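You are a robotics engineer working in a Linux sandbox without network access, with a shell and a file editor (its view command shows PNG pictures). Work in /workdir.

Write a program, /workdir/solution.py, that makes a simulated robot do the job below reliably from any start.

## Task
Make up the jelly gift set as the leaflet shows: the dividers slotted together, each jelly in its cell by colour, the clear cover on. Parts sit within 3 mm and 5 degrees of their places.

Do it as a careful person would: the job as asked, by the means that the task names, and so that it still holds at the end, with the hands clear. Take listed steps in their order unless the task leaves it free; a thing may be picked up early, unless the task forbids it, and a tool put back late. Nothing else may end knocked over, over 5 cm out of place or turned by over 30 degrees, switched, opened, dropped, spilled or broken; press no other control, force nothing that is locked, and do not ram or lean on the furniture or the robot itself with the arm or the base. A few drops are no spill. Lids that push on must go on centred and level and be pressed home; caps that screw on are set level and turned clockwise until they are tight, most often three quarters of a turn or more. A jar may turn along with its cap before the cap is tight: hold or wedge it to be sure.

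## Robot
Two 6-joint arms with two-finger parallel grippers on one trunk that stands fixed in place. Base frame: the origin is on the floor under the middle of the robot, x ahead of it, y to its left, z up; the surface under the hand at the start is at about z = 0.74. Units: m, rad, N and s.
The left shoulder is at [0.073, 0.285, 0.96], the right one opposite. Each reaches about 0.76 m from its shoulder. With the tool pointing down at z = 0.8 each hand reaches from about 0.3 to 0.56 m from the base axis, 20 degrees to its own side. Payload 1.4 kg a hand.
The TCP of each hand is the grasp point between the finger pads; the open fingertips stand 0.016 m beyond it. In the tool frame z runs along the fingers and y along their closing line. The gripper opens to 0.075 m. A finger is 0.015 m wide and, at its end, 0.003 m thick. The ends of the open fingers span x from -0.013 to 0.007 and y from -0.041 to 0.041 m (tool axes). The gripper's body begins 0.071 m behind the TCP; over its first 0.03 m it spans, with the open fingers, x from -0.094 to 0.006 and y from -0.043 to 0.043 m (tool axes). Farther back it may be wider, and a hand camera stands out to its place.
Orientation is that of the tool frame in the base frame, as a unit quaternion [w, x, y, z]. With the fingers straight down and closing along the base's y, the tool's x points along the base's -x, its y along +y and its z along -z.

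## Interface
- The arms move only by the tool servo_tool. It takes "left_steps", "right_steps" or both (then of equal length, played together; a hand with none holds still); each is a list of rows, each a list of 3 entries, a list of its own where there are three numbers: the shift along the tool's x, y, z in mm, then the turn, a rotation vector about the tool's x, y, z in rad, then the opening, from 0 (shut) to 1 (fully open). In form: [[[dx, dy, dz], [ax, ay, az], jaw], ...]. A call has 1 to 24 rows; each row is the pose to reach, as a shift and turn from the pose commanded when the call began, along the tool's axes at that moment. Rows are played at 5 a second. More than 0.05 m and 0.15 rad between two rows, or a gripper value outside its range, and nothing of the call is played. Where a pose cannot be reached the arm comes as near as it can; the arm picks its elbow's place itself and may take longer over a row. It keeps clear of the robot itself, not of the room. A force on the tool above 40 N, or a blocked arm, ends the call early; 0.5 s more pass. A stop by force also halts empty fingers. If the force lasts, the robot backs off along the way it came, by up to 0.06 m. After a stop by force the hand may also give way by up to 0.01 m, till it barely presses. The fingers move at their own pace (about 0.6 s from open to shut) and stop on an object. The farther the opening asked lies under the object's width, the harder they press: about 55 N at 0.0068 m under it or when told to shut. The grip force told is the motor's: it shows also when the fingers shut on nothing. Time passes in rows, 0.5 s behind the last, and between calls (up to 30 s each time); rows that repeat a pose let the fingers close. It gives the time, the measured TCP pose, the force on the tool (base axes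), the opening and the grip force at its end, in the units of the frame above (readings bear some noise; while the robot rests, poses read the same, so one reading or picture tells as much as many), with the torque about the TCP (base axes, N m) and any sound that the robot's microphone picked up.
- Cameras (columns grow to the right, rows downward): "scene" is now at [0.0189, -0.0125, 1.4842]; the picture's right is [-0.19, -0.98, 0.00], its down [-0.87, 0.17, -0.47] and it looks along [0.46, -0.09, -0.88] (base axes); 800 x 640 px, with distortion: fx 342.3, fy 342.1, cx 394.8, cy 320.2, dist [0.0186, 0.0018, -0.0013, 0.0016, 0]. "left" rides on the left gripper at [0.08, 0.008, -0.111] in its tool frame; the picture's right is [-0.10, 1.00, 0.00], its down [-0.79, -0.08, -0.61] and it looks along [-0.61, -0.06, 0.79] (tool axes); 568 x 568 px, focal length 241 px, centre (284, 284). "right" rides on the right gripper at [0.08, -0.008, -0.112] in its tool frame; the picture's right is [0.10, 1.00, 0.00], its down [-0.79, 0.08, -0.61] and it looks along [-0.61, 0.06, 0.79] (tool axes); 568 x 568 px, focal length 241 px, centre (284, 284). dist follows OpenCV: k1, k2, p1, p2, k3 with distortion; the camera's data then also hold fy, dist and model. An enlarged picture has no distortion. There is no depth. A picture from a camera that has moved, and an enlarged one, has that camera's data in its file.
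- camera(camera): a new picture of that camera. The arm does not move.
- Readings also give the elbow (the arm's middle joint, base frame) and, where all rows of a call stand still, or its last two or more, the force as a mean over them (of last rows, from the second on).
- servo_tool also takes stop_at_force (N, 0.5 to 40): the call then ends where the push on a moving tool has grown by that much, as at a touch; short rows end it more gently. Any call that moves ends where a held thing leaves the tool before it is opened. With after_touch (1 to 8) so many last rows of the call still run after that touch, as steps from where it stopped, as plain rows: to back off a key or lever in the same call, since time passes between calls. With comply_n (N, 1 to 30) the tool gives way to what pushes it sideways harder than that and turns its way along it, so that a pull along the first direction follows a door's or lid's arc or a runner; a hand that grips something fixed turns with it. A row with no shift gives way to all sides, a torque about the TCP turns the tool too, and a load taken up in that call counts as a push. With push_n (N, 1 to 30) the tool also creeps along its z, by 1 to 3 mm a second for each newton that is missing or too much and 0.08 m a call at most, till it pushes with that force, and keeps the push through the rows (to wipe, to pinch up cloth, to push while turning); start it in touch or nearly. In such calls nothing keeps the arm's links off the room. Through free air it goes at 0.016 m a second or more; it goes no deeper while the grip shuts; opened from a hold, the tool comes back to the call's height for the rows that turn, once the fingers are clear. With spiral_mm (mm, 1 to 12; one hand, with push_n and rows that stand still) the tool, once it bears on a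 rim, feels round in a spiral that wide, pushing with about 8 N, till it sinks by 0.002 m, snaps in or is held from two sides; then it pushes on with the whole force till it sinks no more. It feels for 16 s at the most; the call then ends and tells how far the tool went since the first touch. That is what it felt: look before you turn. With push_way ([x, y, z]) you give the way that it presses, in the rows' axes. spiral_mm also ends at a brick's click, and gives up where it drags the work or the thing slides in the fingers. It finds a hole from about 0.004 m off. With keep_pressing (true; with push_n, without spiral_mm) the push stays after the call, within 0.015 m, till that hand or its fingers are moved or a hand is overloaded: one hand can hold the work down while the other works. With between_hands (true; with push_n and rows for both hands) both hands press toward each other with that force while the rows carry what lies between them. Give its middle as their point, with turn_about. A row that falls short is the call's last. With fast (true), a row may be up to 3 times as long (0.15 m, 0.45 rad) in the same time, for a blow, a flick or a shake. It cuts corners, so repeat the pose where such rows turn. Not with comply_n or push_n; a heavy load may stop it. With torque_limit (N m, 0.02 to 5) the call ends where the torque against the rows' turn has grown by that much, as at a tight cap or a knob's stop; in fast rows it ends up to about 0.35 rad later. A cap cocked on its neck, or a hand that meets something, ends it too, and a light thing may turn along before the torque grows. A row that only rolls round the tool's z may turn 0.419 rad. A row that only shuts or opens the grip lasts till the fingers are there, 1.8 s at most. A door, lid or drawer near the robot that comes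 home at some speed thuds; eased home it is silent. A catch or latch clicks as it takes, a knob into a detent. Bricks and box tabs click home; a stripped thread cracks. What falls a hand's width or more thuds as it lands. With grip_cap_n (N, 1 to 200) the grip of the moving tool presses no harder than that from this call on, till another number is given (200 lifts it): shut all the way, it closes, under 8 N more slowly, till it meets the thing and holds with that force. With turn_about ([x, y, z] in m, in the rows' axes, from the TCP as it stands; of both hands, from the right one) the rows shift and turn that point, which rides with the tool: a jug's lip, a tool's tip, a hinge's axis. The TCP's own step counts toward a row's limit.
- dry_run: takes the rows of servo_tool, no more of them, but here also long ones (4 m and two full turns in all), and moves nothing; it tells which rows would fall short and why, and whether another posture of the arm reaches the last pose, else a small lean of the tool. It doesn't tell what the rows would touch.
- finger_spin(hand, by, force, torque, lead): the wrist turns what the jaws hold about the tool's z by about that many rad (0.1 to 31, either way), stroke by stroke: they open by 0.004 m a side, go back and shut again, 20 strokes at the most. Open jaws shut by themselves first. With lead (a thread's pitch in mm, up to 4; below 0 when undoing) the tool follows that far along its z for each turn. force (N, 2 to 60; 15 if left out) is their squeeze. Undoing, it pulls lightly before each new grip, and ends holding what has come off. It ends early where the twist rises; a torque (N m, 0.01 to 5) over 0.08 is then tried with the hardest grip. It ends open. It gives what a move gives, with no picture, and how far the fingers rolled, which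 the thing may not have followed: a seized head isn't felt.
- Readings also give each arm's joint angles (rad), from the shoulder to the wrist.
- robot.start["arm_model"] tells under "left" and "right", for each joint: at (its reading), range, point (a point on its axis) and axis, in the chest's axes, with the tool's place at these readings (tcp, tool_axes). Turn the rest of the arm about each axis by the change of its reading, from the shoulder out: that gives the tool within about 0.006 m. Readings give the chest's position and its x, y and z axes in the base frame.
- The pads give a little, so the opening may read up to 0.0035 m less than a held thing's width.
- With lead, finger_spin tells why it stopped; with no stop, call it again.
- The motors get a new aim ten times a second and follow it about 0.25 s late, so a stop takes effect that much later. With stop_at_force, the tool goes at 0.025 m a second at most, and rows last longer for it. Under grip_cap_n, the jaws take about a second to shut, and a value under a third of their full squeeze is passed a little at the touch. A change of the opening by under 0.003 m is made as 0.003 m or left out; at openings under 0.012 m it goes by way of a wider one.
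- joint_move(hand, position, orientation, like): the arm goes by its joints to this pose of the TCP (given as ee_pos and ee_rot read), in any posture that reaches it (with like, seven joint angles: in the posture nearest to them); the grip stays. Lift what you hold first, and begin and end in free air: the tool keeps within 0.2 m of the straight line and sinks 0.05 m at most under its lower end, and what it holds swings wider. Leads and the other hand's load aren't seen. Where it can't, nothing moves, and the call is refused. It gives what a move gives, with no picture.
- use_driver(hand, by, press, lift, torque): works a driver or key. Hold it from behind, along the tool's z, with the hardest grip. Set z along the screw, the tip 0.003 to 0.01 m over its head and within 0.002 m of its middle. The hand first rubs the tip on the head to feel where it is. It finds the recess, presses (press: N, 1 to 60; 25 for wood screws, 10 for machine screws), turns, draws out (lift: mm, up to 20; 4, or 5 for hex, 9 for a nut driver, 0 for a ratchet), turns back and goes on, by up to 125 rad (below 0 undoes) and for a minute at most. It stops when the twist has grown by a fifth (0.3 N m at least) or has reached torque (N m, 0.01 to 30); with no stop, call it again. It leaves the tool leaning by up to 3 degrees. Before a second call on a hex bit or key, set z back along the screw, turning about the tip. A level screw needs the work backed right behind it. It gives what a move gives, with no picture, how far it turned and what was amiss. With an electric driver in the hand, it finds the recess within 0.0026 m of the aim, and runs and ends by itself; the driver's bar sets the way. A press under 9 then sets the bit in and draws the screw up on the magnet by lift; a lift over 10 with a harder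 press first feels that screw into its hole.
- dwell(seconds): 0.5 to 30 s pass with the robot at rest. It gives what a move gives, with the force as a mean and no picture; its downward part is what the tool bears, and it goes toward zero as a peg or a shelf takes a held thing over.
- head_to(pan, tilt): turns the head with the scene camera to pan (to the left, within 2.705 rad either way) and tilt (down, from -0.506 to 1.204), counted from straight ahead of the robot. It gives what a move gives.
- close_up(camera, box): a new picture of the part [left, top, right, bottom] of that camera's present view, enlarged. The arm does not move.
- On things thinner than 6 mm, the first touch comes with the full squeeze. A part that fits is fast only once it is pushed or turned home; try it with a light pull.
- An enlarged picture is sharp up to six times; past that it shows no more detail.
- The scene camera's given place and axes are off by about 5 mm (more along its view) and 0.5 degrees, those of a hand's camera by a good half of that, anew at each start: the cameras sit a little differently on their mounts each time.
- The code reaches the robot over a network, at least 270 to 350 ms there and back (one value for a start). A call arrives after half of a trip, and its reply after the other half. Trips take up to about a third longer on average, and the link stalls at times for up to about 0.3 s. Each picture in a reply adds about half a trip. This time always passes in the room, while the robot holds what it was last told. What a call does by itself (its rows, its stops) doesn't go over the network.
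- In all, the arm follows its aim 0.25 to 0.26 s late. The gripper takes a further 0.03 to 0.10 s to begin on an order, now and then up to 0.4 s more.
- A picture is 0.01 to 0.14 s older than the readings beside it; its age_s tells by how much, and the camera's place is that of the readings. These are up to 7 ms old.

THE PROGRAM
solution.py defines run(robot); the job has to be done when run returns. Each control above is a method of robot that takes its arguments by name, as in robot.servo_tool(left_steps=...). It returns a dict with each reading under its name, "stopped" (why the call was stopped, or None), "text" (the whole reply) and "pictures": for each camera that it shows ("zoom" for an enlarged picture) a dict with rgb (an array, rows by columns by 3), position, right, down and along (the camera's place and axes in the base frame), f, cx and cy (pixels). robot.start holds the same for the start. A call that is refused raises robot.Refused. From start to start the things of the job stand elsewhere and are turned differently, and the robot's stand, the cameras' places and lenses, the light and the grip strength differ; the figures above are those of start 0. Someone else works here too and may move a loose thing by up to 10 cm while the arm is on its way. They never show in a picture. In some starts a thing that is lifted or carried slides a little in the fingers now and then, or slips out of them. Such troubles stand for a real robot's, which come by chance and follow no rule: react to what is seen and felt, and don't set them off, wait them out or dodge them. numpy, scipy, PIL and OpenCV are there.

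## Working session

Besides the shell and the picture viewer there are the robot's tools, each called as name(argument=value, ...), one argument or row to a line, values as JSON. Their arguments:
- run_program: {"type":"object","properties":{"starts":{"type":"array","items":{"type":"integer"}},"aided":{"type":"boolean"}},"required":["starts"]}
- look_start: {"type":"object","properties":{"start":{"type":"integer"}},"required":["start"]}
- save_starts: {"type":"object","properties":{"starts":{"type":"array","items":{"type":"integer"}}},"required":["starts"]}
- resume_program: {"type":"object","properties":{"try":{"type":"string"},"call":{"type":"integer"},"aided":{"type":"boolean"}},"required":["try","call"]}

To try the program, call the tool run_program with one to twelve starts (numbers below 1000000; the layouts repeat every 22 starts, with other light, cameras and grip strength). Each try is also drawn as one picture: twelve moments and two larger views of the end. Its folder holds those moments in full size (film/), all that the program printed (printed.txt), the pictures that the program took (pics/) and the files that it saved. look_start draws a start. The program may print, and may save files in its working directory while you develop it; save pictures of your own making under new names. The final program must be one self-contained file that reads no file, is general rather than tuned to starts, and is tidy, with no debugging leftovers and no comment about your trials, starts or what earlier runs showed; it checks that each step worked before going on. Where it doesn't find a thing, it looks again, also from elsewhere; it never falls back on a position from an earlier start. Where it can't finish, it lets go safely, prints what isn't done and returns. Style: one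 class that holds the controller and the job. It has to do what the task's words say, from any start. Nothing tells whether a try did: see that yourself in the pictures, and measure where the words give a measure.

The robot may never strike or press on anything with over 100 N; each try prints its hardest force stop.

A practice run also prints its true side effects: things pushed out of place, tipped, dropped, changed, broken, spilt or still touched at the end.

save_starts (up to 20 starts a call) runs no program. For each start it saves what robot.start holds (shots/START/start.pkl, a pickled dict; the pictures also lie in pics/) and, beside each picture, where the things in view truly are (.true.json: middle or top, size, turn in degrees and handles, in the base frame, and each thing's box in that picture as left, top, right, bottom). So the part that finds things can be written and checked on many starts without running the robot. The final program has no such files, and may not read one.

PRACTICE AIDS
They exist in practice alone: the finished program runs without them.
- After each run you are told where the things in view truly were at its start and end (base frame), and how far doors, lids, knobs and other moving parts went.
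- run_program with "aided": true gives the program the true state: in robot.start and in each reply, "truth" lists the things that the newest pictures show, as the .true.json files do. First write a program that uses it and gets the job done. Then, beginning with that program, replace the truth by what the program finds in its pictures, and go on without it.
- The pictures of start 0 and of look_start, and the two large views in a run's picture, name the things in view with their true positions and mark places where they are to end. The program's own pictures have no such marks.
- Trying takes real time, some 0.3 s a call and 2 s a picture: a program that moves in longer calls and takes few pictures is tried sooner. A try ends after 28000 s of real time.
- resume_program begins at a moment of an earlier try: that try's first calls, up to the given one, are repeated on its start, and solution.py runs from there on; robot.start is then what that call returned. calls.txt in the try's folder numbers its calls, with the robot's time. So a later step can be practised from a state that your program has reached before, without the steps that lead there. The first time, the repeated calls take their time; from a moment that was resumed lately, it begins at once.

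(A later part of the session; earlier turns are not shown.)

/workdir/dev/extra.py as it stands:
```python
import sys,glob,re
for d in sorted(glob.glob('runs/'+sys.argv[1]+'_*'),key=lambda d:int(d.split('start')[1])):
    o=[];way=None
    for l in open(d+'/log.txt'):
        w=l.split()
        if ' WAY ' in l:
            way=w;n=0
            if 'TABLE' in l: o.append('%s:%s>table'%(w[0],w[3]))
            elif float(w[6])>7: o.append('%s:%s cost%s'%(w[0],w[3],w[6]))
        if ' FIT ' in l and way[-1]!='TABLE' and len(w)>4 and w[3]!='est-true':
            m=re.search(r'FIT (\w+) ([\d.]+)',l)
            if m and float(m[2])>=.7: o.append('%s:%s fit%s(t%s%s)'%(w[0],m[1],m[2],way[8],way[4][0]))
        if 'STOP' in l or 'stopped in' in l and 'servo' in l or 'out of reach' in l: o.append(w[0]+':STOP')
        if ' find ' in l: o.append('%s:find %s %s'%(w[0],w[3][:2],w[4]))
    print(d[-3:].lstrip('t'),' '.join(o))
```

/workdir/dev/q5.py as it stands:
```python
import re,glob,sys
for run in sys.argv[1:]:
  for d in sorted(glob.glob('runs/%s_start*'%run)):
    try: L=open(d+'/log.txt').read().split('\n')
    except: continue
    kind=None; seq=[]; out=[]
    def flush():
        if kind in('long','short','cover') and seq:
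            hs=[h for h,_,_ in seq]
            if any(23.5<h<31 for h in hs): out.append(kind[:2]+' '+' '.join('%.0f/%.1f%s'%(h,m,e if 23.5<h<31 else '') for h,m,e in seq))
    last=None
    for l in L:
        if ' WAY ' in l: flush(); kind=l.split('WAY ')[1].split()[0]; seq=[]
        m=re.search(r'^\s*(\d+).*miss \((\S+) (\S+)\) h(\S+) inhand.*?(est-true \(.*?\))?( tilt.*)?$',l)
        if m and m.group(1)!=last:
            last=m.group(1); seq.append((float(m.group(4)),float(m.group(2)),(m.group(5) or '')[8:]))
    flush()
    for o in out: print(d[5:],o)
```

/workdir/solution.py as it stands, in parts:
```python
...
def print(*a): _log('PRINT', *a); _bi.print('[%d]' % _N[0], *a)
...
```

run_program(
  starts=[86,90,91,92,93,94,95,96,97,98,99,100],
  aided=true,
)

```text
start 86: the program ran to its end; ended at 865 s after 502 calls; force stops 0; side effects: none; picture: runs/030_start86/film.png
truly, at the start (base frame, m): wooden gift tray middle [0.533, 0.014, 0.757], turned -93.0 degrees; long divider middle [0.312, -0.032, 0.762], turned -106.0 degrees; long divider middle [0.346, -0.041, 0.762], turned -106.0 degrees; short divider middle [0.295, 0.307, 0.762], turned -94.0 degrees; short divider middle [0.331, 0.304, 0.762], turned -94.0 degrees; short divider middle [0.367, 0.301, 0.762], turned -94.0 degrees; orange jelly middle [0.291, -0.221, 0.762], turned -89.0 degrees; purple jelly middle [0.365, -0.194, 0.762], turned -86.0 degrees; green jelly middle [0.628, -0.194, 0.762], turned 42.0 degrees; pink jelly middle [0.334, -0.307, 0.762], turned -55.0 degrees; yellow jelly middle [0.634, -0.3, 0.762], turned -135.0 degrees; red jelly middle [0.539, -0.291, 0.762], turned -66.0 degrees; red jelly middle [0.372, -0.387, 0.762], turned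 -98.0 degrees; yellow jelly middle [0.446, -0.365, 0.762], turned -55.0 degrees; pink jelly middle [0.544, -0.182, 0.762], turned -93.0 degrees; green jelly middle [0.357, -0.468, 0.762], turned -35.0 degrees
truly, at the end (base frame, m): wooden gift tray middle [0.502, 0.03, 0.757], turned -92.0 degrees; long divider middle [0.529, 0.029, 0.76], turned -92.0 degrees; long divider middle [0.475, 0.031, 0.76], turned -92.0 degrees; short divider middle [0.505, 0.084, 0.76], turned 178.0 degrees; short divider middle [0.502, 0.03, 0.76], turned 178.0 degrees; short divider middle [0.5, -0.024, 0.76], turned 178.0 degrees; orange jelly middle [0.559, 0.109, 0.768], turned -70.0 degrees; purple jelly middle [0.557, 0.055, 0.768], turned -75.0 degrees; green jelly middle [0.448, 0.059, 0.768], turned 76.0 degrees; pink jelly middle [0.451, 0.113, 0.768], turned -81.0 degrees; yellow jelly middle [0.498, -0.051, 0.768], turned -94.0 degrees; red jelly middle [0.502, 0.056, 0.768], turned 6.0 degrees; red jelly middle [0.502, 0.002, 0.768], turned -102.0 degrees; yellow jelly middle [0.505, 0.11, 0.768], turned -59.0 degrees; pink jelly middle [0.552, -0.054, 0.768], turned -67.0 degrees; green jelly middle [0.555, 0.0, 0.768], turned -24.0 degrees
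[413] the purple is not where it should be
[502] The gift set is made up.
calls 502, 864 s, cpu 118 s; found 21; misfits co0.30 sh0.06 sh0.13 sh0.07 lo0.02 lo0.06 or0.28 or0.30 pu0.19 pu0.29 gr0.40 gr0.18 pi0.26 pi0.27 ye0.53 ye0.16 re0.60 re0.52

start 90: the program ran to its end; ended at 958 s after 584 calls; force stops 0; side effects: none; picture: runs/030_start90/film.png
truly, at the start (base frame, m): wooden gift tray middle [0.542, -0.038, 0.757], turned -88.0 degrees; long divider middle [0.331, -0.014, 0.762], turned -93.0 degrees; long divider middle [0.367, -0.016, 0.762], turned -93.0 degrees; short divider middle [0.299, 0.263, 0.762], turned -102.0 degrees; short divider middle [0.334, 0.256, 0.762], turned -102.0 degrees; short divider middle [0.369, 0.249, 0.762], turned -102.0 degrees; orange jelly middle [0.287, -0.198, 0.762], turned -94.0 degrees; purple jelly middle [0.365, -0.225, 0.762], turned -69.0 degrees; green jelly middle [0.628, -0.215, 0.762], turned -60.0 degrees; pink jelly middle [0.379, -0.314, 0.762], turned -104.0 degrees; yellow jelly middle [0.628, -0.384, 0.762], turned 144.0 degrees; red jelly middle [0.632, -0.299, 0.762], turned -49.0 degrees; red jelly middle [0.452, -0.496, 0.762], turned 16.0 degrees; yellow jelly middle [0.53, -0.357, 0.762], turned 11.0 degrees; pink jelly middle [0.488, -0.208, 0.762], turned -63.0 degrees; green jelly middle [0.351, -0.474, 0.762], turned -67.0 degrees
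truly, at the end (base frame, m): wooden gift tray middle [0.516, -0.033, 0.757], turned -89.0 degrees; long divider middle [0.489, -0.034, 0.76], turned -89.0 degrees; long divider middle [0.543, -0.033, 0.76], turned -89.0 degrees; short divider middle [0.516, -0.033, 0.76], turned -179.0 degrees; short divider middle [0.517, -0.087, 0.76], turned -179.0 degrees; short divider middle [0.515, 0.021, 0.76], turned -179.0 degrees; orange jelly middle [0.568, 0.049, 0.768], turned -70.0 degrees; purple jelly middle [0.463, -0.062, 0.768], turned -30.0 degrees; green jelly middle [0.463, -0.008, 0.768], turned -21.0 degrees; pink jelly middle [0.46, 0.046, 0.768], turned 3.0 degrees; yellow jelly middle [0.518, -0.115, 0.768], turned -161.0 degrees; red jelly middle [0.516, -0.06, 0.768], turned -31.0 degrees; red jelly middle [0.514, -0.006, 0.768], turned 86.0 degrees; yellow jelly middle [0.515, 0.047, 0.768], turned 36.0 degrees; pink jelly middle [0.571, -0.114, 0.768], turned -32.0 degrees; green jelly middle [0.57, -0.059, 0.768], turned -51.0 degrees
[368] the red doesn't come up: stopped in row 6 (right hand): the held thing left the tool; the commanded pose is now the measured one
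[482] the purple doesn't come up: stopped in row 6 (right hand): the held thing left the tool; the commanded pose is now the measured one
[584] The gift set is made up.
calls 584, 957 s, cpu 138 s; found 21; misfits co0.36 sh0.07 sh0.12 sh0.22 lo0.07 lo0.11 or0.34 or0.18 pu0.42 pu0.36 gr0.29 gr0.56 pi0.33 pi0.15 ye0.42 ye0.16 re0.50 re0.32

start 91: the program ran to its end; ended at 885 s after 525 calls; force stops 0; side effects: none; picture: runs/030_start91/film.png
truly, at the start (base frame, m): wooden gift tray middle [0.537, 0.004, 0.757], turned -90.0 degrees; long divider middle [0.371, -0.047, 0.762], turned -86.0 degrees; long divider middle [0.407, -0.045, 0.762], turned -86.0 degrees; short divider middle [0.356, 0.231, 0.762], turned -95.0 degrees; short divider middle [0.392, 0.228, 0.762], turned -95.0 degrees; short divider middle [0.428, 0.224, 0.762], turned -95.0 degrees; orange jelly middle [0.37, -0.27, 0.762], turned -56.0 degrees; purple jelly middle [0.41, -0.195, 0.762], turned -90.0 degrees; green jelly middle [0.588, -0.182, 0.762], turned 4.0 degrees; pink jelly middle [0.401, -0.351, 0.762], turned 117.0 degrees; yellow jelly middle [0.559, -0.387, 0.762], turned -93.0 degrees; red jelly middle [0.652, -0.255, 0.762], turned -44.0 degrees; red jelly middle [0.474, -0.459, 0.762], turned 174.0 degrees; yellow jelly middle [0.479, -0.341, 0.762], turned -113.0 degrees; pink jelly middle [0.498, -0.183, 0.762], turned -8.0 degrees; green jelly middle [0.382, -0.44, 0.762], turned -65.0 degrees
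truly, at the end (base frame, m): wooden gift tray middle [0.51, 0.024, 0.757], turned -83.0 degrees; long divider middle [0.536, 0.027, 0.76], turned -83.0 degrees; long divider middle [0.483, 0.02, 0.76], turned -83.0 degrees; short divider middle [0.503, 0.077, 0.76], turned 7.0 degrees; short divider middle [0.517, -0.03, 0.76], turned 7.0 degrees; orange jelly middle [0.553, 0.11, 0.768], turned -79.0 degrees; purple jelly middle [0.56, 0.058, 0.768], turned -84.0 degrees; green jelly middle [0.567, 0.003, 0.768], turned 40.0 degrees; pink jelly middle [0.446, 0.096, 0.768], turned 108.0 degrees; yellow jelly middle [0.5, 0.104, 0.768], turned -34.0 degrees; red jelly middle [0.514, -0.004, 0.768], turned 7.0 degrees; red jelly middle [0.507, 0.049, 0.768], turned -82.0 degrees; yellow jelly middle [0.52, -0.057, 0.768], turned -54.0 degrees; pink jelly middle [0.572, -0.05, 0.768], turned 66.0 degrees; green jelly middle [0.452, 0.043, 0.768], turned -51.0 degrees; purple jelly middle [0.46, -0.01, 0.768], turned 86.0 degrees
[525] The gift set is made up.
calls 525, 884 s, cpu 121 s; found 21; misfits co0.40 sh0.06 sh0.13 sh0.07 lo0.05 lo0.13 or0.37 or0.30 pu0.33 pu0.19 gr0.39 gr0.30 pi0.47 pi0.40 ye0.21 ye0.24 re0.49 re0.51

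start 92: the program ran to its end; ended at 971 s after 553 calls; force stops 0; side effects: none; picture: runs/030_start92/film.png
truly, at the start (base frame, m): wooden gift tray middle [0.555, -0.066, 0.757], turned -94.0 degrees; long divider middle [0.375, -0.059, 0.762], turned -90.0 degrees; long divider middle [0.411, -0.059, 0.762], turned -90.0 degrees; short divider middle [0.351, 0.293, 0.762], turned -109.0 degrees; short divider middle [0.385, 0.281, 0.762], turned -109.0 degrees; short divider middle [0.419, 0.269, 0.762], turned -109.0 degrees; orange jelly middle [0.406, -0.318, 0.762], turned 105.0 degrees; purple jelly middle [0.4, -0.234, 0.762], turned -106.0 degrees; green jelly middle [0.572, -0.242, 0.762], turned -92.0 degrees; pink jelly middle [0.377, -0.402, 0.762], turned 108.0 degrees; yellow jelly middle [0.562, -0.492, 0.762], turned 145.0 degrees; red jelly middle [0.626, -0.36, 0.762], turned 99.0 degrees; red jelly middle [0.478, -0.504, 0.762], turned 49.0 degrees; yellow jelly middle [0.486, -0.411, 0.762], turned -92.0 degrees; pink jelly middle [0.482, -0.24, 0.762], turned -32.0 degrees; green jelly middle [0.394, -0.512, 0.762], turned 101.0 degrees
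truly, at the end (base frame, m): wooden gift tray middle [0.528, -0.037, 0.757], turned -93.0 degrees; long divider middle [0.501, -0.036, 0.76], turned -93.0 degrees; long divider middle [0.555, -0.039, 0.76], turned -93.0 degrees; short divider middle [0.525, -0.091, 0.76], turned 177.0 degrees; short divider middle [0.53, 0.017, 0.76], turned 177.0 degrees; orange jelly middle [0.586, 0.04, 0.768], turned -148.0 degrees; purple jelly middle [0.473, -0.062, 0.768], turned -73.0 degrees; green jelly middle [0.476, -0.008, 0.768], turned -59.0 degrees; pink jelly middle [0.478, 0.046, 0.768], turned 103.0 degrees; yellow jelly middle [0.523, -0.118, 0.768], turned -152.0 degrees; red jelly middle [0.527, -0.065, 0.768], turned 146.0 degrees; red jelly middle [0.528, -0.012, 0.768], turned 119.0 degrees; yellow jelly middle [0.532, 0.043, 0.768], turned -82.0 degrees; pink jelly middle [0.577, -0.121, 0.768], turned -29.0 degrees; green jelly middle [0.579, -0.067, 0.768], turned -128.0 degrees; purple jelly middle [0.583, -0.014, 0.768], turned -36.0 degrees
[553] The gift set is made up.
calls 553, 970 s, cpu 130 s; found 21; misfits co0.17 sh0.18 sh0.08 sh0.29 lo0.03 lo0.12 or0.30 or0.17 pu0.32 pu0.29 gr0.30 gr0.34 pi0.17 pi0.41 ye0.40 ye0.16 re0.69 re0.42

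start 93: the program ran to its end; ended at 917 s after 514 calls; force stops 0; side effects: none; picture: runs/030_start93/film.png
truly, at the start (base frame, m): wooden gift tray middle [0.535, -0.096, 0.757], turned -175.0 degrees; long divider middle [0.288, -0.128, 0.762], turned -92.0 degrees; long divider middle [0.324, -0.129, 0.762], turned -92.0 degrees; short divider middle [0.306, 0.128, 0.762], turned -109.0 degrees; short divider middle [0.34, 0.116, 0.762], turned -109.0 degrees; short divider middle [0.374, 0.105, 0.762], turned -109.0 degrees; orange jelly middle [0.402, -0.365, 0.762], turned -89.0 degrees; purple jelly middle [0.368, -0.298, 0.762], turned -108.0 degrees; green jelly middle [0.601, -0.256, 0.762], turned -166.0 degrees; pink jelly middle [0.298, -0.375, 0.762], turned -103.0 degrees; yellow jelly middle [0.668, -0.458, 0.762], turned -51.0 degrees; red jelly middle [0.57, -0.431, 0.762], turned -71.0 degrees; red jelly middle [0.33, -0.451, 0.762], turned -81.0 degrees; yellow jelly middle [0.455, -0.452, 0.762], turned -79.0 degrees; pink jelly middle [0.477, -0.257, 0.762], turned -93.0 degrees; green jelly middle [0.351, -0.542, 0.762], turned -118.0 degrees
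truly, at the end (base frame, m): wooden gift tray middle [0.503, -0.107, 0.757], turned 162.0 degrees; long divider middle [0.494, -0.133, 0.76], turned 162.0 degrees; long divider middle [0.511, -0.082, 0.76], turned 162.0 degrees; short divider middle [0.554, -0.124, 0.76], turned -108.0 degrees; short divider middle [0.503, -0.108, 0.76], turned -108.0 degrees; short divider middle [0.452, -0.09, 0.76], turned -108.0 degrees; orange jelly middle [0.443, -0.032, 0.768], turned 132.0 degrees; purple jelly middle [0.495, -0.048, 0.768], turned -59.0 degrees; green jelly middle [0.459, -0.15, 0.768], turned -140.0 degrees; pink jelly middle [0.41, -0.134, 0.768], turned 20.0 degrees; yellow jelly middle [0.426, -0.082, 0.768], turned -9.0 degrees; red jelly middle [0.477, -0.099, 0.768], turned -49.0 degrees; red jelly middle [0.528, -0.116, 0.768], turned -93.0 degrees; yellow jelly middle [0.579, -0.133, 0.768], turned -75.0 degrees; pink jelly middle [0.598, -0.081, 0.768], turned -119.0 degrees; green jelly middle [0.545, -0.065, 0.768], turned -4.0 degrees
[347] the red doesn't come up: stopped in row 6 (right hand): the held thing left the tool; the commanded pose is now the measured one
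[514] The gift set is made up.
calls 514, 915 s, cpu 119 s; found 21; misfits co0.13 sh0.11 sh0.09 sh0.13 lo0.08 lo0.11 or0.58 or0.17 pu0.34 pu0.27 gr0.35 gr0.39 pi0.41 pi0.38 ye0.32 ye0.13 re0.25 re0.25

start 94: the program ran to its end; ended at 903 s after 505 calls; force stops 0; side effects: none; picture: runs/030_start94/film.png
truly, at the start (base frame, m): wooden gift tray middle [0.541, -0.028, 0.757], turned 169.0 degrees; long divider middle [0.29, -0.037, 0.762], turned -79.0 degrees; long divider middle [0.325, -0.03, 0.762], turned -79.0 degrees; short divider middle [0.299, 0.234, 0.762], turned -94.0 degrees; short divider middle [0.335, 0.231, 0.762], turned -94.0 degrees; short divider middle [0.37, 0.228, 0.762], turned -94.0 degrees; orange jelly middle [0.296, -0.31, 0.762], turned -92.0 degrees; purple jelly middle [0.339, -0.193, 0.762], turned -47.0 degrees; green jelly middle [0.645, -0.26, 0.762], turned -88.0 degrees; pink jelly middle [0.299, -0.412, 0.762], turned -106.0 degrees; yellow jelly middle [0.554, -0.437, 0.762], turned -127.0 degrees; red jelly middle [0.524, -0.198, 0.762], turned 87.0 degrees; red jelly middle [0.448, -0.471, 0.762], turned -52.0 degrees; yellow jelly middle [0.372, -0.373, 0.762], turned -63.0 degrees; pink jelly middle [0.519, -0.313, 0.762], turned -157.0 degrees; green jelly middle [0.33, -0.492, 0.762], turned -90.0 degrees
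truly, at the end (base frame, m): wooden gift tray middle [0.544, -0.03, 0.757], turned 169.0 degrees; long divider middle [0.539, -0.057, 0.76], turned 169.0 degrees; long divider middle [0.549, -0.004, 0.76], turned -11.0 degrees; short divider middle [0.598, -0.041, 0.76], turned -101.0 degrees; short divider middle [0.545, -0.031, 0.76], turned -101.0 degrees; short divider middle [0.491, -0.02, 0.76], turned -101.0 degrees; orange jelly middle [0.475, 0.037, 0.768], turned -133.0 degrees; purple jelly middle [0.56, -0.088, 0.768], turned -103.0 degrees; green jelly middle [0.508, -0.078, 0.768], turned -54.0 degrees; pink jelly middle [0.455, -0.069, 0.768], turned 78.0 degrees; yellow jelly middle [0.623, -0.046, 0.768], turned -78.0 degrees; red jelly middle [0.57, -0.036, 0.768], turned 135.0 degrees; red jelly middle [0.517, -0.025, 0.768], turned -18.0 degrees; yellow jelly middle [0.463, -0.016, 0.768], turned -82.0 degrees; pink jelly middle [0.635, 0.008, 0.768], turned -93.0 degrees; green jelly middle [0.58, 0.016, 0.768], turned 42.0 degrees
[505] The gift set is made up.
calls 505, 902 s, cpu 115 s; found 21; misfits co0.28 sh0.06 sh0.10 sh0.02 lo0.06 lo0.11 or0.63 or0.39 pu0.33 pu0.21 gr0.73 gr0.15 pi0.22 pi0.17 ye0.72 ye0.54 re0.61 re0.32

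start 95: the program ran to its end; ended at 961 s after 532 calls; force stops 0; side effects: none; picture: runs/030_start95/film.png
truly, at the start (base frame, m): wooden gift tray middle [0.518, -0.04, 0.757], turned -95.0 degrees; long divider middle [0.338, -0.04, 0.762], turned -80.0 degrees; long divider middle [0.373, -0.034, 0.762], turned -80.0 degrees; short divider middle [0.291, 0.232, 0.762], turned -88.0 degrees; short divider middle [0.327, 0.233, 0.762], turned -88.0 degrees; short divider middle [0.363, 0.235, 0.762], turned -88.0 degrees; orange jelly middle [0.298, -0.288, 0.762], turned -112.0 degrees; purple jelly middle [0.339, -0.195, 0.762], turned -100.0 degrees; green jelly middle [0.576, -0.248, 0.762], turned -35.0 degrees; pink jelly middle [0.302, -0.393, 0.762], turned -59.0 degrees; yellow jelly middle [0.511, -0.421, 0.762], turned -67.0 degrees; red jelly middle [0.59, -0.389, 0.762], turned 89.0 degrees; red jelly middle [0.436, -0.502, 0.762], turned -79.0 degrees; yellow jelly middle [0.435, -0.412, 0.762], turned -84.0 degrees; pink jelly middle [0.469, -0.233, 0.762], turned 149.0 degrees; green jelly middle [0.348, -0.464, 0.762], turned -80.0 degrees
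truly, at the end (base frame, m): wooden gift tray middle [0.518, -0.04, 0.757], turned -95.0 degrees; long divider middle [0.545, -0.043, 0.76], turned -95.0 degrees; long divider middle [0.491, -0.038, 0.76], turned -95.0 degrees; short divider middle [0.518, -0.04, 0.76], turned 175.0 degrees; short divider middle [0.523, 0.013, 0.76], turned -5.0 degrees; short divider middle [0.514, -0.094, 0.76], turned 175.0 degrees; orange jelly middle [0.578, 0.036, 0.768], turned -51.0 degrees; purple jelly middle [0.462, -0.062, 0.768], turned -151.0 degrees; green jelly middle [0.57, -0.073, 0.768], turned -3.0 degrees; pink jelly middle [0.471, 0.045, 0.768], turned 78.0 degrees; yellow jelly middle [0.525, 0.039, 0.768], turned 18.0 degrees; red jelly middle [0.515, -0.068, 0.768], turned 137.0 degrees; red jelly middle [0.52, -0.013, 0.768], turned 6.0 degrees; yellow jelly middle [0.511, -0.122, 0.768], turned -8.0 degrees; pink jelly middle [0.564, -0.124, 0.768], turned 151.0 degrees; green jelly middle [0.467, -0.009, 0.768], turned 42.0 degrees
[371] the right arm was stopped on its way: stopped in row 22 (right hand): the held thing left the tool; the commanded pose is now the measured one
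[387] the yellow doesn't come up: stopped in row 5 (right hand): the held thing left the tool; the commanded pose is now the measured one
[532] The gift set is made up.
calls 532, 960 s, cpu 118 s; found 21; misfits co0.19 sh0.08 sh0.05 sh0.10 lo0.03 lo0.05 or0.28 or0.31 pu0.19 pu0.48 gr0.17 gr0.31 pi0.21 pi0.50 ye0.39 ye0.45 re0.16 re0.40

start 96: the program ran to its end; ended at 850 s after 487 calls; force stops 0; side effects: none; picture: runs/030_start96/film.png
truly, at the start (base frame, m): wooden gift tray middle [0.509, -0.125, 0.757], turned -3.0 degrees; long divider middle [0.295, -0.104, 0.762], turned -100.0 degrees; long divider middle [0.331, -0.11, 0.762], turned -100.0 degrees; short divider middle [0.291, 0.151, 0.762], turned -94.0 degrees; short divider middle [0.327, 0.148, 0.762], turned -94.0 degrees; short divider middle [0.363, 0.146, 0.762], turned -94.0 degrees; orange jelly middle [0.315, -0.365, 0.762], turned -31.0 degrees; purple jelly middle [0.334, -0.262, 0.762], turned -106.0 degrees; green jelly middle [0.5, -0.274, 0.762], turned -168.0 degrees; pink jelly middle [0.356, -0.482, 0.762], turned -64.0 degrees; yellow jelly middle [0.525, -0.472, 0.762], turned 130.0 degrees; red jelly middle [0.601, -0.325, 0.762], turned -61.0 degrees; red jelly middle [0.454, -0.518, 0.762], turned -179.0 degrees; yellow jelly middle [0.514, -0.387, 0.762], turned -82.0 degrees; pink jelly middle [0.406, -0.282, 0.762], turned -164.0 degrees; green jelly middle [0.332, -0.554, 0.762], turned 83.0 degrees
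truly, at the end (base frame, m): wooden gift tray middle [0.508, -0.121, 0.757], turned -2.0 degrees; long divider middle [0.507, -0.148, 0.76], turned 178.0 degrees; long divider middle [0.51, -0.094, 0.76], turned 178.0 degrees; short divider middle [0.563, -0.123, 0.76], turned -92.0 degrees; short divider middle [0.508, -0.12, 0.76], turned -92.0 degrees; short divider middle [0.455, -0.118, 0.76], turned -92.0 degrees; orange jelly middle [0.43, -0.064, 0.768], turned 4.0 degrees; purple jelly middle [0.485, -0.066, 0.768], turned 94.0 degrees; green jelly middle [0.539, -0.069, 0.768], turned -141.0 degrees; pink jelly middle [0.425, -0.172, 0.768], turned -74.0 degrees; yellow jelly middle [0.426, -0.118, 0.768], turned 104.0 degrees; red jelly middle [0.48, -0.121, 0.768], turned -19.0 degrees; red jelly middle [0.536, -0.122, 0.768], turned -107.0 degrees; yellow jelly middle [0.589, -0.125, 0.768], turned -62.0 degrees; pink jelly middle [0.591, -0.072, 0.768], turned -62.0 degrees; green jelly middle [0.478, -0.173, 0.768], turned 80.0 degrees
[487] The gift set is made up.
calls 487, 849 s, cpu 114 s; found 21; misfits co0.34 sh0.12 sh0.16 sh0.10 lo0.02 lo0.06 or0.50 or0.10 pu0.27 pu0.15 gr0.40 gr0.22 pi0.61 pi0.17 ye0.44 ye0.35 re0.13 re0.49

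start 97: the program ran to its end; ended at 903 s after 499 calls; force stops 0; side effects: none; picture: runs/030_start97/film.png
truly, at the start (base frame, m): wooden gift tray middle [0.565, -0.095, 0.757], turned -82.0 degrees; long divider middle [0.376, -0.012, 0.762], turned -79.0 degrees; long divider middle [0.411, -0.006, 0.762], turned -79.0 degrees; short divider middle [0.361, 0.219, 0.762], turned -73.0 degrees; short divider middle [0.395, 0.229, 0.762], turned -73.0 degrees; short divider middle [0.429, 0.24, 0.762], turned -73.0 degrees; orange jelly middle [0.423, -0.383, 0.762], turned -96.0 degrees; purple jelly middle [0.401, -0.23, 0.762], turned -94.0 degrees; green jelly middle [0.642, -0.327, 0.762], turned -6.0 degrees; pink jelly middle [0.341, -0.416, 0.762], turned -76.0 degrees; yellow jelly middle [0.704, -0.508, 0.762], turned -125.0 degrees; red jelly middle [0.633, -0.412, 0.762], turned 88.0 degrees; red jelly middle [0.488, -0.533, 0.762], turned 22.0 degrees; yellow jelly middle [0.628, -0.477, 0.762], turned -93.0 degrees; pink jelly middle [0.476, -0.29, 0.762], turned -76.0 degrees; green jelly middle [0.4, -0.499, 0.762], turned -110.0 degrees
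truly, at the end (base frame, m): wooden gift tray middle [0.542, -0.079, 0.757], turned -106.0 degrees; long divider middle [0.569, -0.086, 0.76], turned -106.0 degrees; long divider middle [0.517, -0.071, 0.76], turned -106.0 degrees; short divider middle [0.528, -0.13, 0.76], turned 164.0 degrees; short divider middle [0.543, -0.079, 0.76], turned -16.0 degrees; short divider middle [0.557, -0.027, 0.76], turned -16.0 degrees; orange jelly middle [0.469, -0.141, 0.768], turned -51.0 degrees; purple jelly middle [0.483, -0.09, 0.768], turned 3.0 degrees; green jelly middle [0.497, -0.039, 0.768], turned 23.0 degrees; pink jelly middle [0.513, 0.013, 0.768], turned -92.0 degrees; yellow jelly middle [0.52, -0.155, 0.768], turned -80.0 degrees; red jelly middle [0.535, -0.105, 0.768], turned 125.0 degrees; red jelly middle [0.55, -0.054, 0.768], turned 82.0 degrees; yellow jelly middle [0.565, -0.002, 0.768], turned -55.0 degrees; pink jelly middle [0.573, -0.171, 0.768], turned -62.0 degrees; green jelly middle [0.586, -0.12, 0.768], turned -103.0 degrees
[499] The gift set is made up.
calls 499, 902 s, cpu 116 s; found 21; misfits co0.12 sh0.10 sh0.06 sh0.13 lo0.11 lo0.07 or0.56 or0.48 pu0.19 pu0.25 gr0.29 gr0.37 pi0.40 pi0.37 ye0.42 ye0.60 re0.47 re0.16

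start 98: the program ran to its end; ended at 938 s after 544 calls; force stops 0; side effects: none; picture: runs/030_start98/film.png
truly, at the start (base frame, m): wooden gift tray middle [0.509, -0.066, 0.757], turned -90.0 degrees; long divider middle [0.3, -0.057, 0.762], turned -88.0 degrees; long divider middle [0.336, -0.056, 0.762], turned -88.0 degrees; short divider middle [0.315, 0.152, 0.762], turned -90.0 degrees; short divider middle [0.351, 0.152, 0.762], turned -90.0 degrees; short divider middle [0.387, 0.153, 0.762], turned -90.0 degrees; orange jelly middle [0.309, -0.307, 0.762], turned -87.0 degrees; purple jelly middle [0.336, -0.209, 0.762], turned -84.0 degrees; green jelly middle [0.517, -0.228, 0.762], turned 177.0 degrees; pink jelly middle [0.346, -0.411, 0.762], turned -156.0 degrees; yellow jelly middle [0.668, -0.374, 0.762], turned 65.0 degrees; red jelly middle [0.65, -0.299, 0.762], turned 24.0 degrees; red jelly middle [0.377, -0.301, 0.762], turned -2.0 degrees; yellow jelly middle [0.542, -0.387, 0.762], turned -89.0 degrees; pink jelly middle [0.441, -0.236, 0.762], turned -85.0 degrees; green jelly middle [0.426, -0.466, 0.762], turned -110.0 degrees
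truly, at the end (base frame, m): wooden gift tray middle [0.508, -0.065, 0.757], turned -90.0 degrees; long divider middle [0.482, -0.065, 0.76], turned -90.0 degrees; long divider middle [0.536, -0.065, 0.76], turned -90.0 degrees; short divider middle [0.509, -0.065, 0.76], turned 180.0 degrees; short divider middle [0.508, -0.119, 0.76], turned 180.0 degrees; short divider middle [0.509, -0.011, 0.76], turned 0.0 degrees; orange jelly middle [0.561, 0.016, 0.768], turned -108.0 degrees; purple jelly middle [0.455, -0.092, 0.768], turned 7.0 degrees; green jelly middle [0.454, -0.038, 0.768], turned -125.0 degrees; pink jelly middle [0.454, 0.017, 0.768], turned 91.0 degrees; yellow jelly middle [0.508, -0.147, 0.768], turned 118.0 degrees; red jelly middle [0.508, -0.093, 0.768], turned 70.0 degrees; red jelly middle [0.509, -0.038, 0.768], turned 111.0 degrees; yellow jelly middle [0.508, 0.015, 0.768], turned -36.0 degrees; pink jelly middle [0.562, -0.146, 0.768], turned -71.0 degrees; green jelly middle [0.562, -0.092, 0.768], turned -64.0 degrees
[258] the pink doesn't come up: stopped in row 4 (right hand): the held thing left the tool; the commanded pose is now the measured one
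[399] the green doesn't come up: stopped in row 7 (right hand): the held thing left the tool; the commanded pose is now the measured one
[451] the orange doesn't come up: stopped in row 5 (right hand): the held thing left the tool; the commanded pose is now the measured one
[469] the orange doesn't come up: stopped in row 6 (right hand): the held thing left the tool; the commanded pose is now the measured one
[544] The gift set is made up.
calls 544, 936 s, cpu 125 s; found 21; misfits co0.24 sh0.05 sh0.10 sh0.10 lo0.04 lo0.08 or0.78 or0.47 pu0.15 pu0.62 gr0.28 gr0.35 pi0.17 pi0.29 ye0.71 ye0.29 re0.20 re0.39

start 99: the program ran to its end; ended at 797 s after 445 calls; force stops 0; side effects: none; picture: runs/030_start99/film.png
truly, at the start (base frame, m): wooden gift tray middle [0.536, -0.053, 0.757], turned -18.0 degrees; long divider middle [0.304, -0.025, 0.762], turned -96.0 degrees; long divider middle [0.34, -0.029, 0.762], turned -96.0 degrees; short divider middle [0.283, 0.21, 0.762], turned -92.0 degrees; short divider middle [0.319, 0.209, 0.762], turned -92.0 degrees; short divider middle [0.355, 0.208, 0.762], turned -92.0 degrees; orange jelly middle [0.324, -0.318, 0.762], turned -82.0 degrees; purple jelly middle [0.322, -0.226, 0.762], turned -113.0 degrees; green jelly middle [0.608, -0.276, 0.762], turned 122.0 degrees; pink jelly middle [0.318, -0.424, 0.762], turned -94.0 degrees; yellow jelly middle [0.684, -0.313, 0.762], turned 1.0 degrees; red jelly middle [0.532, -0.312, 0.762], turned -69.0 degrees; red jelly middle [0.457, -0.481, 0.762], turned -126.0 degrees; yellow jelly middle [0.456, -0.397, 0.762], turned -92.0 degrees; pink jelly middle [0.453, -0.239, 0.762], turned 0.0 degrees; green jelly middle [0.387,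 -0.419, 0.762], turned 92.0 degrees
truly, at the end (base frame, m): wooden gift tray middle [0.535, -0.053, 0.757], turned -18.0 degrees; long divider middle [0.527, -0.078, 0.76], turned 162.0 degrees; long divider middle [0.543, -0.027, 0.76], turned -18.0 degrees; short divider middle [0.587, -0.069, 0.76], turned -108.0 degrees; short divider middle [0.535, -0.053, 0.76], turned -108.0 degrees; short divider middle [0.484, -0.036, 0.76], turned -108.0 degrees; orange jelly middle [0.594, -0.128, 0.768], turned -122.0 degrees; purple jelly middle [0.544, -0.113, 0.768], turned -34.0 degrees; green jelly middle [0.492, -0.097, 0.768], turned 149.0 degrees; pink jelly middle [0.441, -0.079, 0.768], turned 38.0 degrees; yellow jelly middle [0.457, -0.027, 0.768], turned 28.0 degrees; red jelly middle [0.509, -0.045, 0.768], turned -41.0 degrees; red jelly middle [0.56, -0.061, 0.768], turned -77.0 degrees; yellow jelly middle [0.611, -0.078, 0.768], turned 3.0 degrees; pink jelly middle [0.628, -0.026, 0.768], turned 72.0 degrees; green jelly middle [0.577, -0.009, 0.768], turned 75.0 degrees
[445] The gift set is made up.
calls 445, 796 s, cpu 100 s; found 21; misfits co0.05 sh0.12 sh0.12 sh0.12 lo0.12 lo0.14 or0.58 or0.22 pu0.17 pu0.20 gr0.32 gr0.50 pi0.21 pi0.20 ye0.55 ye0.20 re0.16 re0.44

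start 100: the program ran to its end; ended at 875 s after 493 calls; force stops 0; side effects: none; picture: runs/030_start100/film.png
truly, at the start (base frame, m): wooden gift tray middle [0.524, -0.079, 0.757], turned -93.0 degrees; long divider middle [0.316, -0.011, 0.762], turned -75.0 degrees; long divider middle [0.351, -0.001, 0.762], turned -75.0 degrees; short divider middle [0.279, 0.246, 0.762], turned -92.0 degrees; short divider middle [0.315, 0.245, 0.762], turned -92.0 degrees; short divider middle [0.351, 0.244, 0.762], turned -92.0 degrees; orange jelly middle [0.322, -0.311, 0.762], turned -27.0 degrees; purple jelly middle [0.343, -0.206, 0.762], turned -66.0 degrees; green jelly middle [0.534, -0.252, 0.762], turned -101.0 degrees; pink jelly middle [0.324, -0.388, 0.762], turned 105.0 degrees; red jelly middle [0.652, -0.314, 0.762], turned -71.0 degrees; red jelly middle [0.447, -0.491, 0.762], turned -71.0 degrees; yellow jelly middle [0.5, -0.413, 0.762], turned 3.0 degrees; pink jelly middle [0.467, -0.256, 0.762], turned -94.0 degrees; green jelly middle [0.366, -0.5, 0.762], turned -2.0 degrees; purple jelly middle [0.415, -0.333, 0.762], turned -100.0 degrees
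truly, at the end (base frame, m): wooden gift tray middle [0.489, -0.057, 0.757], turned -93.0 degrees; long divider middle [0.516, -0.058, 0.76], turned -93.0 degrees; long divider middle [0.462, -0.056, 0.76], turned -93.0 degrees; short divider middle [0.49, -0.057, 0.76], turned 177.0 degrees; short divider middle [0.492, -0.003, 0.76], turned -3.0 degrees; short divider middle [0.487, -0.111, 0.76], turned 177.0 degrees; orange jelly middle [0.432, -0.135, 0.768], turned -30.0 degrees; purple jelly middle [0.433, -0.081, 0.768], turned 28.0 degrees; green jelly middle [0.437, -0.027, 0.768], turned -157.0 degrees; pink jelly middle [0.539, -0.14, 0.768], turned -27.0 degrees; yellow jelly middle [0.486, -0.138, 0.768], turned 23.0 degrees; red jelly middle [0.489, -0.084, 0.768], turned -29.0 degrees; red jelly middle [0.49, -0.031, 0.768], turned 15.0 degrees; yellow jelly middle [0.493, 0.023, 0.768], turned 52.0 degrees; pink jelly middle [0.44, 0.027, 0.768], turned 127.0 degrees; green jelly middle [0.542, -0.088, 0.768], turned 121.0 degrees
[493] The gift set is made up.
calls 493, 873 s, cpu 114 s; found 21; misfits co0.21 sh0.09 sh0.15 sh0.10 lo0.08 lo0.03 or0.18 or0.53 pu0.20 pu0.20 gr0.21 gr0.36 pi0.44 pi0.32 ye0.44 ye0.13 re0.51 re0.34
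```

```bash
cd /workdir && python3 dev/extra.py 030; python3 dev/acc.py 030 | head -6; python3 dev/q5.py 030 | tail -14; W=160 dev/L 030_start86 400 425
```

```text
86 34:tray>table 420:find pu 1
90 33:tray>table 368:STOP 376:find re 1 482:STOP 490:find pu 1
91 34:tray>table
92 33:tray>table
93 29:tray>table 347:STOP 355:find re 1
94 
95 203:or fit0.73(t40r) 371:STOP 379:find ye 1 387:STOP 396:find ye 1
96 
97 31:tray>table
98 258:STOP 266:find pi 1 399:STOP 407:find gr 1 451:STOP 459:find or 1 469:STOP 478:find or 1
99 
100 32:tray>table
120 true mean [ 0.14 -0.27] sd [0.83 0.69] | est sd [0.81 0.66] | true-est [-0.02 -0.02] [0.36 0.45]
pct [1.02 1.67 2.01 2.17 2.5 ]
[81.  54.  -0.2 -2.5 -1.  -1.5 96. ] 2.5 1.8
[-27.    0.    1.9  -1.2   1.9  -0.7  92. ] 2.2 2.0
[27.  54.   1.7 -1.3  0.7 -1.  96. ] 2.1 1.2
[-81.    0.   -1.6  -1.3  -1.3  -0.9  94. ] 2.1 1.6
030_start91 sh 36/0.6 26/1.2 (-0.1 0.4 -0.1) 17/0.9 0/0.3
030_start93 lo 36/1.8 34/2.0 34/1.8 35/0.7 24/1.2 (-0.3 -0.4 -0.2) 14/1.0 0/0.9
030_start94 lo 35/1.3 36/0.6 24/0.9 (0.7 0.7 -0.3) 22/1.0 0/0.5
030_start94 co 35/3.6 30/4.0 36/1.1 22/1.0 2/0.7
030_start96 sh 34/1.3 35/1.2 24/0.9 (0.5 -0.6 0.4) 21/1.0 1/1.2
030_start99 co 34/3.8 31/4.0 36/1.1 22/1.0 1/0.6
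402 see slr tr65/58/55 gr*91/72
403 servo r 15 (33.8 0.8 42.9) F(-2 -2 0) w43.5 
406 see slr tr67/50/57 or'41 gr*63/88
406 miss (1.2 1.4) h1.1 ih (1.6 -0.1 1.1)(-0.1 0.1 -0.2) et (-1.3 0.7 0.2) tilt 0.4/0
406 miss (1.2 1.4) h1.1 ih (1.6 -0.1 1.1)(-0.1 0.1 -0.2) et (-1.3 0.7 0.2) tilt 0.4/0
406 miss (1.2 1.4) h1.1 ih (1.6 -0.1 1.1)(-0.1 0.1 -0.2) et (-1.3 0.7 0.2) tilt 0.4/0
406 miss (1.2 1.4) h1.1 ih (1.6 -0.1 1.1)(-0.1 0.1 -0.2) et (-1.3 0.7 0.2) tilt 0.4/0
406 miss (1.2 1.4) h1.1 ih (1.6 -0.1 1.1)(-0.1 0.1 -0.2) et (-1.3 0.7 0.2) tilt 0.4/0
406 miss (1.2 1.4) h1.1 ih (1.6 -0.1 1.1)(-0.1 0.1 -0.2) et (-1.3 0.7 0.2) tilt 0.4/0
406 miss (1.2 1.4) h1.1 ih (1.6 -0.1 1.1)(-0.1 0.1 -0.2) et (-1.3 0.7 0.2) tilt 0.4/0
407 servo r 1 (0.0 0.0 0.0) F(-3 -2 0) w51.5 
408 servo r 8 (-25.8 -2.2 -32.5) F(-0 -0 -2) w51.5 
409 see r tr58 gr'85
409 FIT gr 0.35(0.4 -0.9 0.2)0.5 et (-1.2 0.8 0.2) tilt 0.6/0
409 WAY purple right cost 1.1 tilt 15 from (423 -235 788) to (444 -2 746) 
410 servo r 11 (181.3 -201.6 -114.9) F(2 1 -1) w56.5 
411 see r tr50 or'32 pu'32 pu0 gr'41 ye'39 re'30 re'32
413 see sl tr-/65 pu1
413 PRINT the purple is not where it should be
414 servo r 7 (-11.7 -0.1 -38.0) F(0 0 -1) w56.5 
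415 servo r 22 (170.0 -234.5 -223.5) F(0 -0 -1) w56.5 
420 find purple 1 [80, 94, 94] (452 -314 762) et (366.7 -79.4 -5.7) tilt 0.0/0
420 SURVEY missing []
420 WAY purple right cost 1.1 tilt 15 from (449 -314 788) to (444 -2 746) 
421 servo r 21 (-63.8 123.9 321.0) F(-2 0 0) w56.5 
422 see r tr44 pu86 gr'43
423 servo r 13 (13.0 -0.2 38.0) F(0 1 1) w56.5 
424 see r tr36 pu85
424 miss (0.8 1.2)
425 servo r 1 (0.0 0.0 0.0) F(-1 -0 2) w43.7 
```

```bash
cd /workdir && cp -r src dev/src_030 && cat src/5_planning.py && dev/build.sh final && python3 - <<'EOF'
import ast,re,collections
s=open('solution.py').read();t=ast.parse(s)
names=collections.Counter(re.findall(r'[A-Za-z_]\w*',s))
defs=set()
for n in ast.walk(t):
    if isinstance(n,(ast.FunctionDef,ast.ClassDef)): defs.add(n.name)
    if isinstance(n,ast.Name) and isinstance(n.ctx,ast.Store): defs.add(n.id)
    if isinstance(n,ast.Attribute) and isinstance(n.ctx,ast.Store): defs.add(n.attr)
    if isinstance(n,ast.keyword) and n.arg: defs.add(n.arg)
    if isinstance(n,ast.alias): defs.add(n.asname or n.name)
print('once:',[d for d in defs if names[d]<2])
for f in ast.walk(t):
    if isinstance(f,ast.FunctionDef):
        loads={n.id for n in ast.walk(f) if isinstance(n,ast.Name) and isinstance(n.ctx,ast.Load)}
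        st={n.id for n in ast.walk(f) if isinstance(n,ast.Name) and isinstance(n.ctx,ast.Store)}|{a.arg for a in f.args.args}
        if st-loads-{'_','self'}: print(f.name,st-loads-{'_','self'})
attrs={n.attr for n in ast.walk(t) if isinstance(n,ast.Attribute) and isinstance(n.ctx,ast.Load)}
print('attr never read:',{n.attr for n in ast.walk(t) if isinstance(n,ast.Attribute) and isinstance(n.ctx,ast.Store)}-attrs)
print('long',[i+1 for i,l in enumerate(s.split('\n')) if len(l)>120], re.findall(r'truth|open\(|pickle|debug|TODO',s))
EOF
```

```text
# ---------------------------------------------------------------- grasps and room for them

CLEARANCES = ((1, np.inf), (2, 4.0), (4, 1.5), (8, 0.4))  # mm, and the cost of having less
HOVER, CARRY = 0.04, 0.055  # how high the hand waits over a thing, and holds one over its goal
PAD = (0, 0, 0.009)  # where thin things lie between the fingers


def height_map(ground, bodies):
    """The top of whatever stands on the table, at each millimetre."""
    heights = np.zeros(np.multiply(ground.shape, 2), np.float32)
    solids = [moved(T, corners) for shape, T in bodies for corners in shape.corners]
    for corners in sorted(solids, key=lambda corners: corners[:, 2].max()):
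        outline = cv2.convexHull(((corners[:, :2] - GRID[0, 0]) * 16000)[:, ::-1].astype(np.int32))
        cv2.fillConvexPoly(heights, outline, corners[:, 2].max(), shift=4)
    return np.maximum(heights, cv2.resize(ground, heights.shape[::-1], interpolation=cv2.INTER_NEAREST))


def widened(heights, mm):
    """The heights with a margin around everything."""
    return cv2.dilate(heights, cv2.getStructuringElement(cv2.MORPH_ELLIPSE, (2 * mm + 1,) * 2))


def height_at(heights, x, y):
    rows = np.clip((x - GRID[0, 0, 0]) * 1000 + 0.5, 0, heights.shape[0] - 1).astype(int)
    columns = np.clip((y - GRID[0, 0, 1]) * 1000 + 0.5, 0, heights.shape[1] - 1).astype(int)
    return heights[rows, columns]


def depth_in(heights, poses, points):
    """For each pose, how deep the deepest of its points lies under the heights."""
    x, y, z = np.moveaxis(poses[:, :3, :3].astype(np.float32) @ points.T.astype(np.float32)
                          + poses[:, :3, 3:].astype(np.float32), 1, 0)
    return (height_at(heights, x, y) - z).max(1)


@cache
def gripper_points(width):
    """Points on the outside of the fingers, the gripper's body and its camera."""
    points = []
    for z in (*range(16, -12, -3), *range(-14, -64, -8)):
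        back = np.interp(z, (-63, -35, 2, 16), (-80, -42.7, -16.5, -6.6))
        thick = np.interp(z, (-63, -5, 2, 16), (27, 7, 5.35, 2.8))
        points += [(x, side * (500 * width + y), z)
                   for x, y, side in product(np.linspace(back, 6, 6), (0, thick), (-1, 1))]
    points += box(np.linspace(-94, 6, 8), np.linspace(-43, 43, 7), (-68,))
    points += box((6,), np.linspace(-43, 43, 7), np.linspace(-130, -80, 4))
    points += box(np.linspace(16, 76, 6), (-15, 0, 15), (-119,))
    camera = moved(pose((88, 0, -122), rotation((0, -0.656, 0))), box((-11, 0, 11), (-19, -6, 6, 19), (-11, 0, 11)))
    return np.vstack([points, camera]) * 1e-3


def grasp_set(holds, turns, opening, release):
    """The grasps of a thing that looks the same in so many turns, and how much wider the fingers open.

    Each hold is (spot on the thing, that spot on the tool, width, heading, tilt in degrees, cost)."""
    spots, pads, widths, headings, tilts, costs = map(np.array, zip(*holds))
    tools = [tool_pose(spot, heading, np.radians(tilt)) @ pose(-pad)
             for spot, pad, heading, tilt in zip(spots, pads, headings, tilts)]
    return Record(tools=np.array(tools), widths=widths, costs=costs + (tilts / 40) ** 2,
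                  turns=np.array([upright(0, 0, 0, 2 * np.pi * k / turns) for k in range(turns)]),
                  opening=opening, release=release)


def divider_grasps(offsets):
    return grasp_set([((x, 0, 0.021), PAD, 0.003, 0, tilt, (x / 0.05) ** 2)
                      for x in offsets for tilt in range(-30, 56, 5)], 2, 0.014, 0.011)


def jelly_grasps(tilts, signs=(1,), height=0.0435, width=0.045):
    """A jelly is held by its rim, unless that lies on the table."""
    return grasp_set([((0, 0, height), (-0.002, 0, 0.005), width, 0, sign * tilt, 0)
                      for sign in signs for tilt in tilts], 48, 0.011, 0.006)


def cover_grasps():
    """The bow is best pinched by its flat sides, else by its ends."""
    pinches = ((0.0625, 0.0134, 0, 0), (0.064, 0.046, np.pi / 2, 1.5))
    return grasp_set([((0, 0, z), PAD, width, heading, tilt, cost)
                      for tilt in range(-20, 61, 5) for z, width, heading, cost in pinches], 2, 0.016, 0.014)


def tray_grasps():
    """The tray is pinched by a wall, between the grooves."""
    spots = [*product((-0.081, -0.027, 0.027, 0.081), (-0.083, 0.083), (0, np.pi)),
             *product((-0.11, 0.11), (-0.054, 0, 0.054), (-np.pi / 2, np.pi / 2))]
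    return grasp_set([((x, y, 0.027), PAD, 0.007, heading, tilt, 0)
                      for x, y, heading in spots for tilt in range(0, 51, 10)], 1, 0.014, 0.012)


GRASPS = {"long": divider_grasps((-0.081, -0.054, -0.027, 0, 0.027, 0.054)),
          "short": divider_grasps((-0.054, 0, 0.054)), "cover": cover_grasps(), "tray": tray_grasps(),
          **dict.fromkeys(JELLY_RGB, jelly_grasps(range(0, 61, 5)))}
TIPPED_GRASPS = jelly_grasps((*range(20, 60, 5), *range(60, 131, 10)), (-1, 1))
UPTURNED_GRASPS = jelly_grasps(range(115, 156, 5), (-1, 1), height=0.014, width=0.038)
ON_ITS_SIDE = pose((0, 0, 0.017), rotation((0, 1.446, 0)))  # how a jelly lies on the table


def footprint(shape):
    """Points all over the ground that a thing needs."""
    xs, ys = (np.linspace(-half, half, int(half / 0.004) + 2) for half in shape.high[:2])
    return np.array(box(xs, ys, (0.0,)))


def room_cost(levels, tools, width):
    """What it costs in clearance to have the gripper at each of these poses."""
    costs, tight = np.zeros(len(tools)), np.arange(len(tools))
    for (mm, cost), heights in zip(CLEARANCES[::-1], levels[::-1]):
        tight = tight[depth_in(heights, tools[tight], gripper_points(round(width, 4))) > -0.0005 * mm]
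        costs[tight] = cost
    return costs


def places():
    """The leaflet's steps, each a list of places in the tray."""
    def place(kind, x, y, yaw=0.0):
        return Record(kind=kind, T=upright(x * PITCH, y * PITCH, FLOOR, yaw))

    return [[place("long", 0, y) for y in (0.5, -0.5)],
            [place("short", x, 0, np.pi / 2) for x in (-1, 0, 1)],
            *([place(colour, column - 1.5, 1 - row) for column, colour in enumerate(colours)]
              for row, colours in enumerate(PATTERN)),
            [place("cover", 0, 0)]]


1515 solution.py
once: ['borderType', 'DIVIDER_HEIGHT', 'borderMode', '__init__', 'run', 'force', 'return_index', 'grip_cap_n', 'interpolation', 'initial']
ground_from {'total'}
attr never read: {'force'}
long [] []
```

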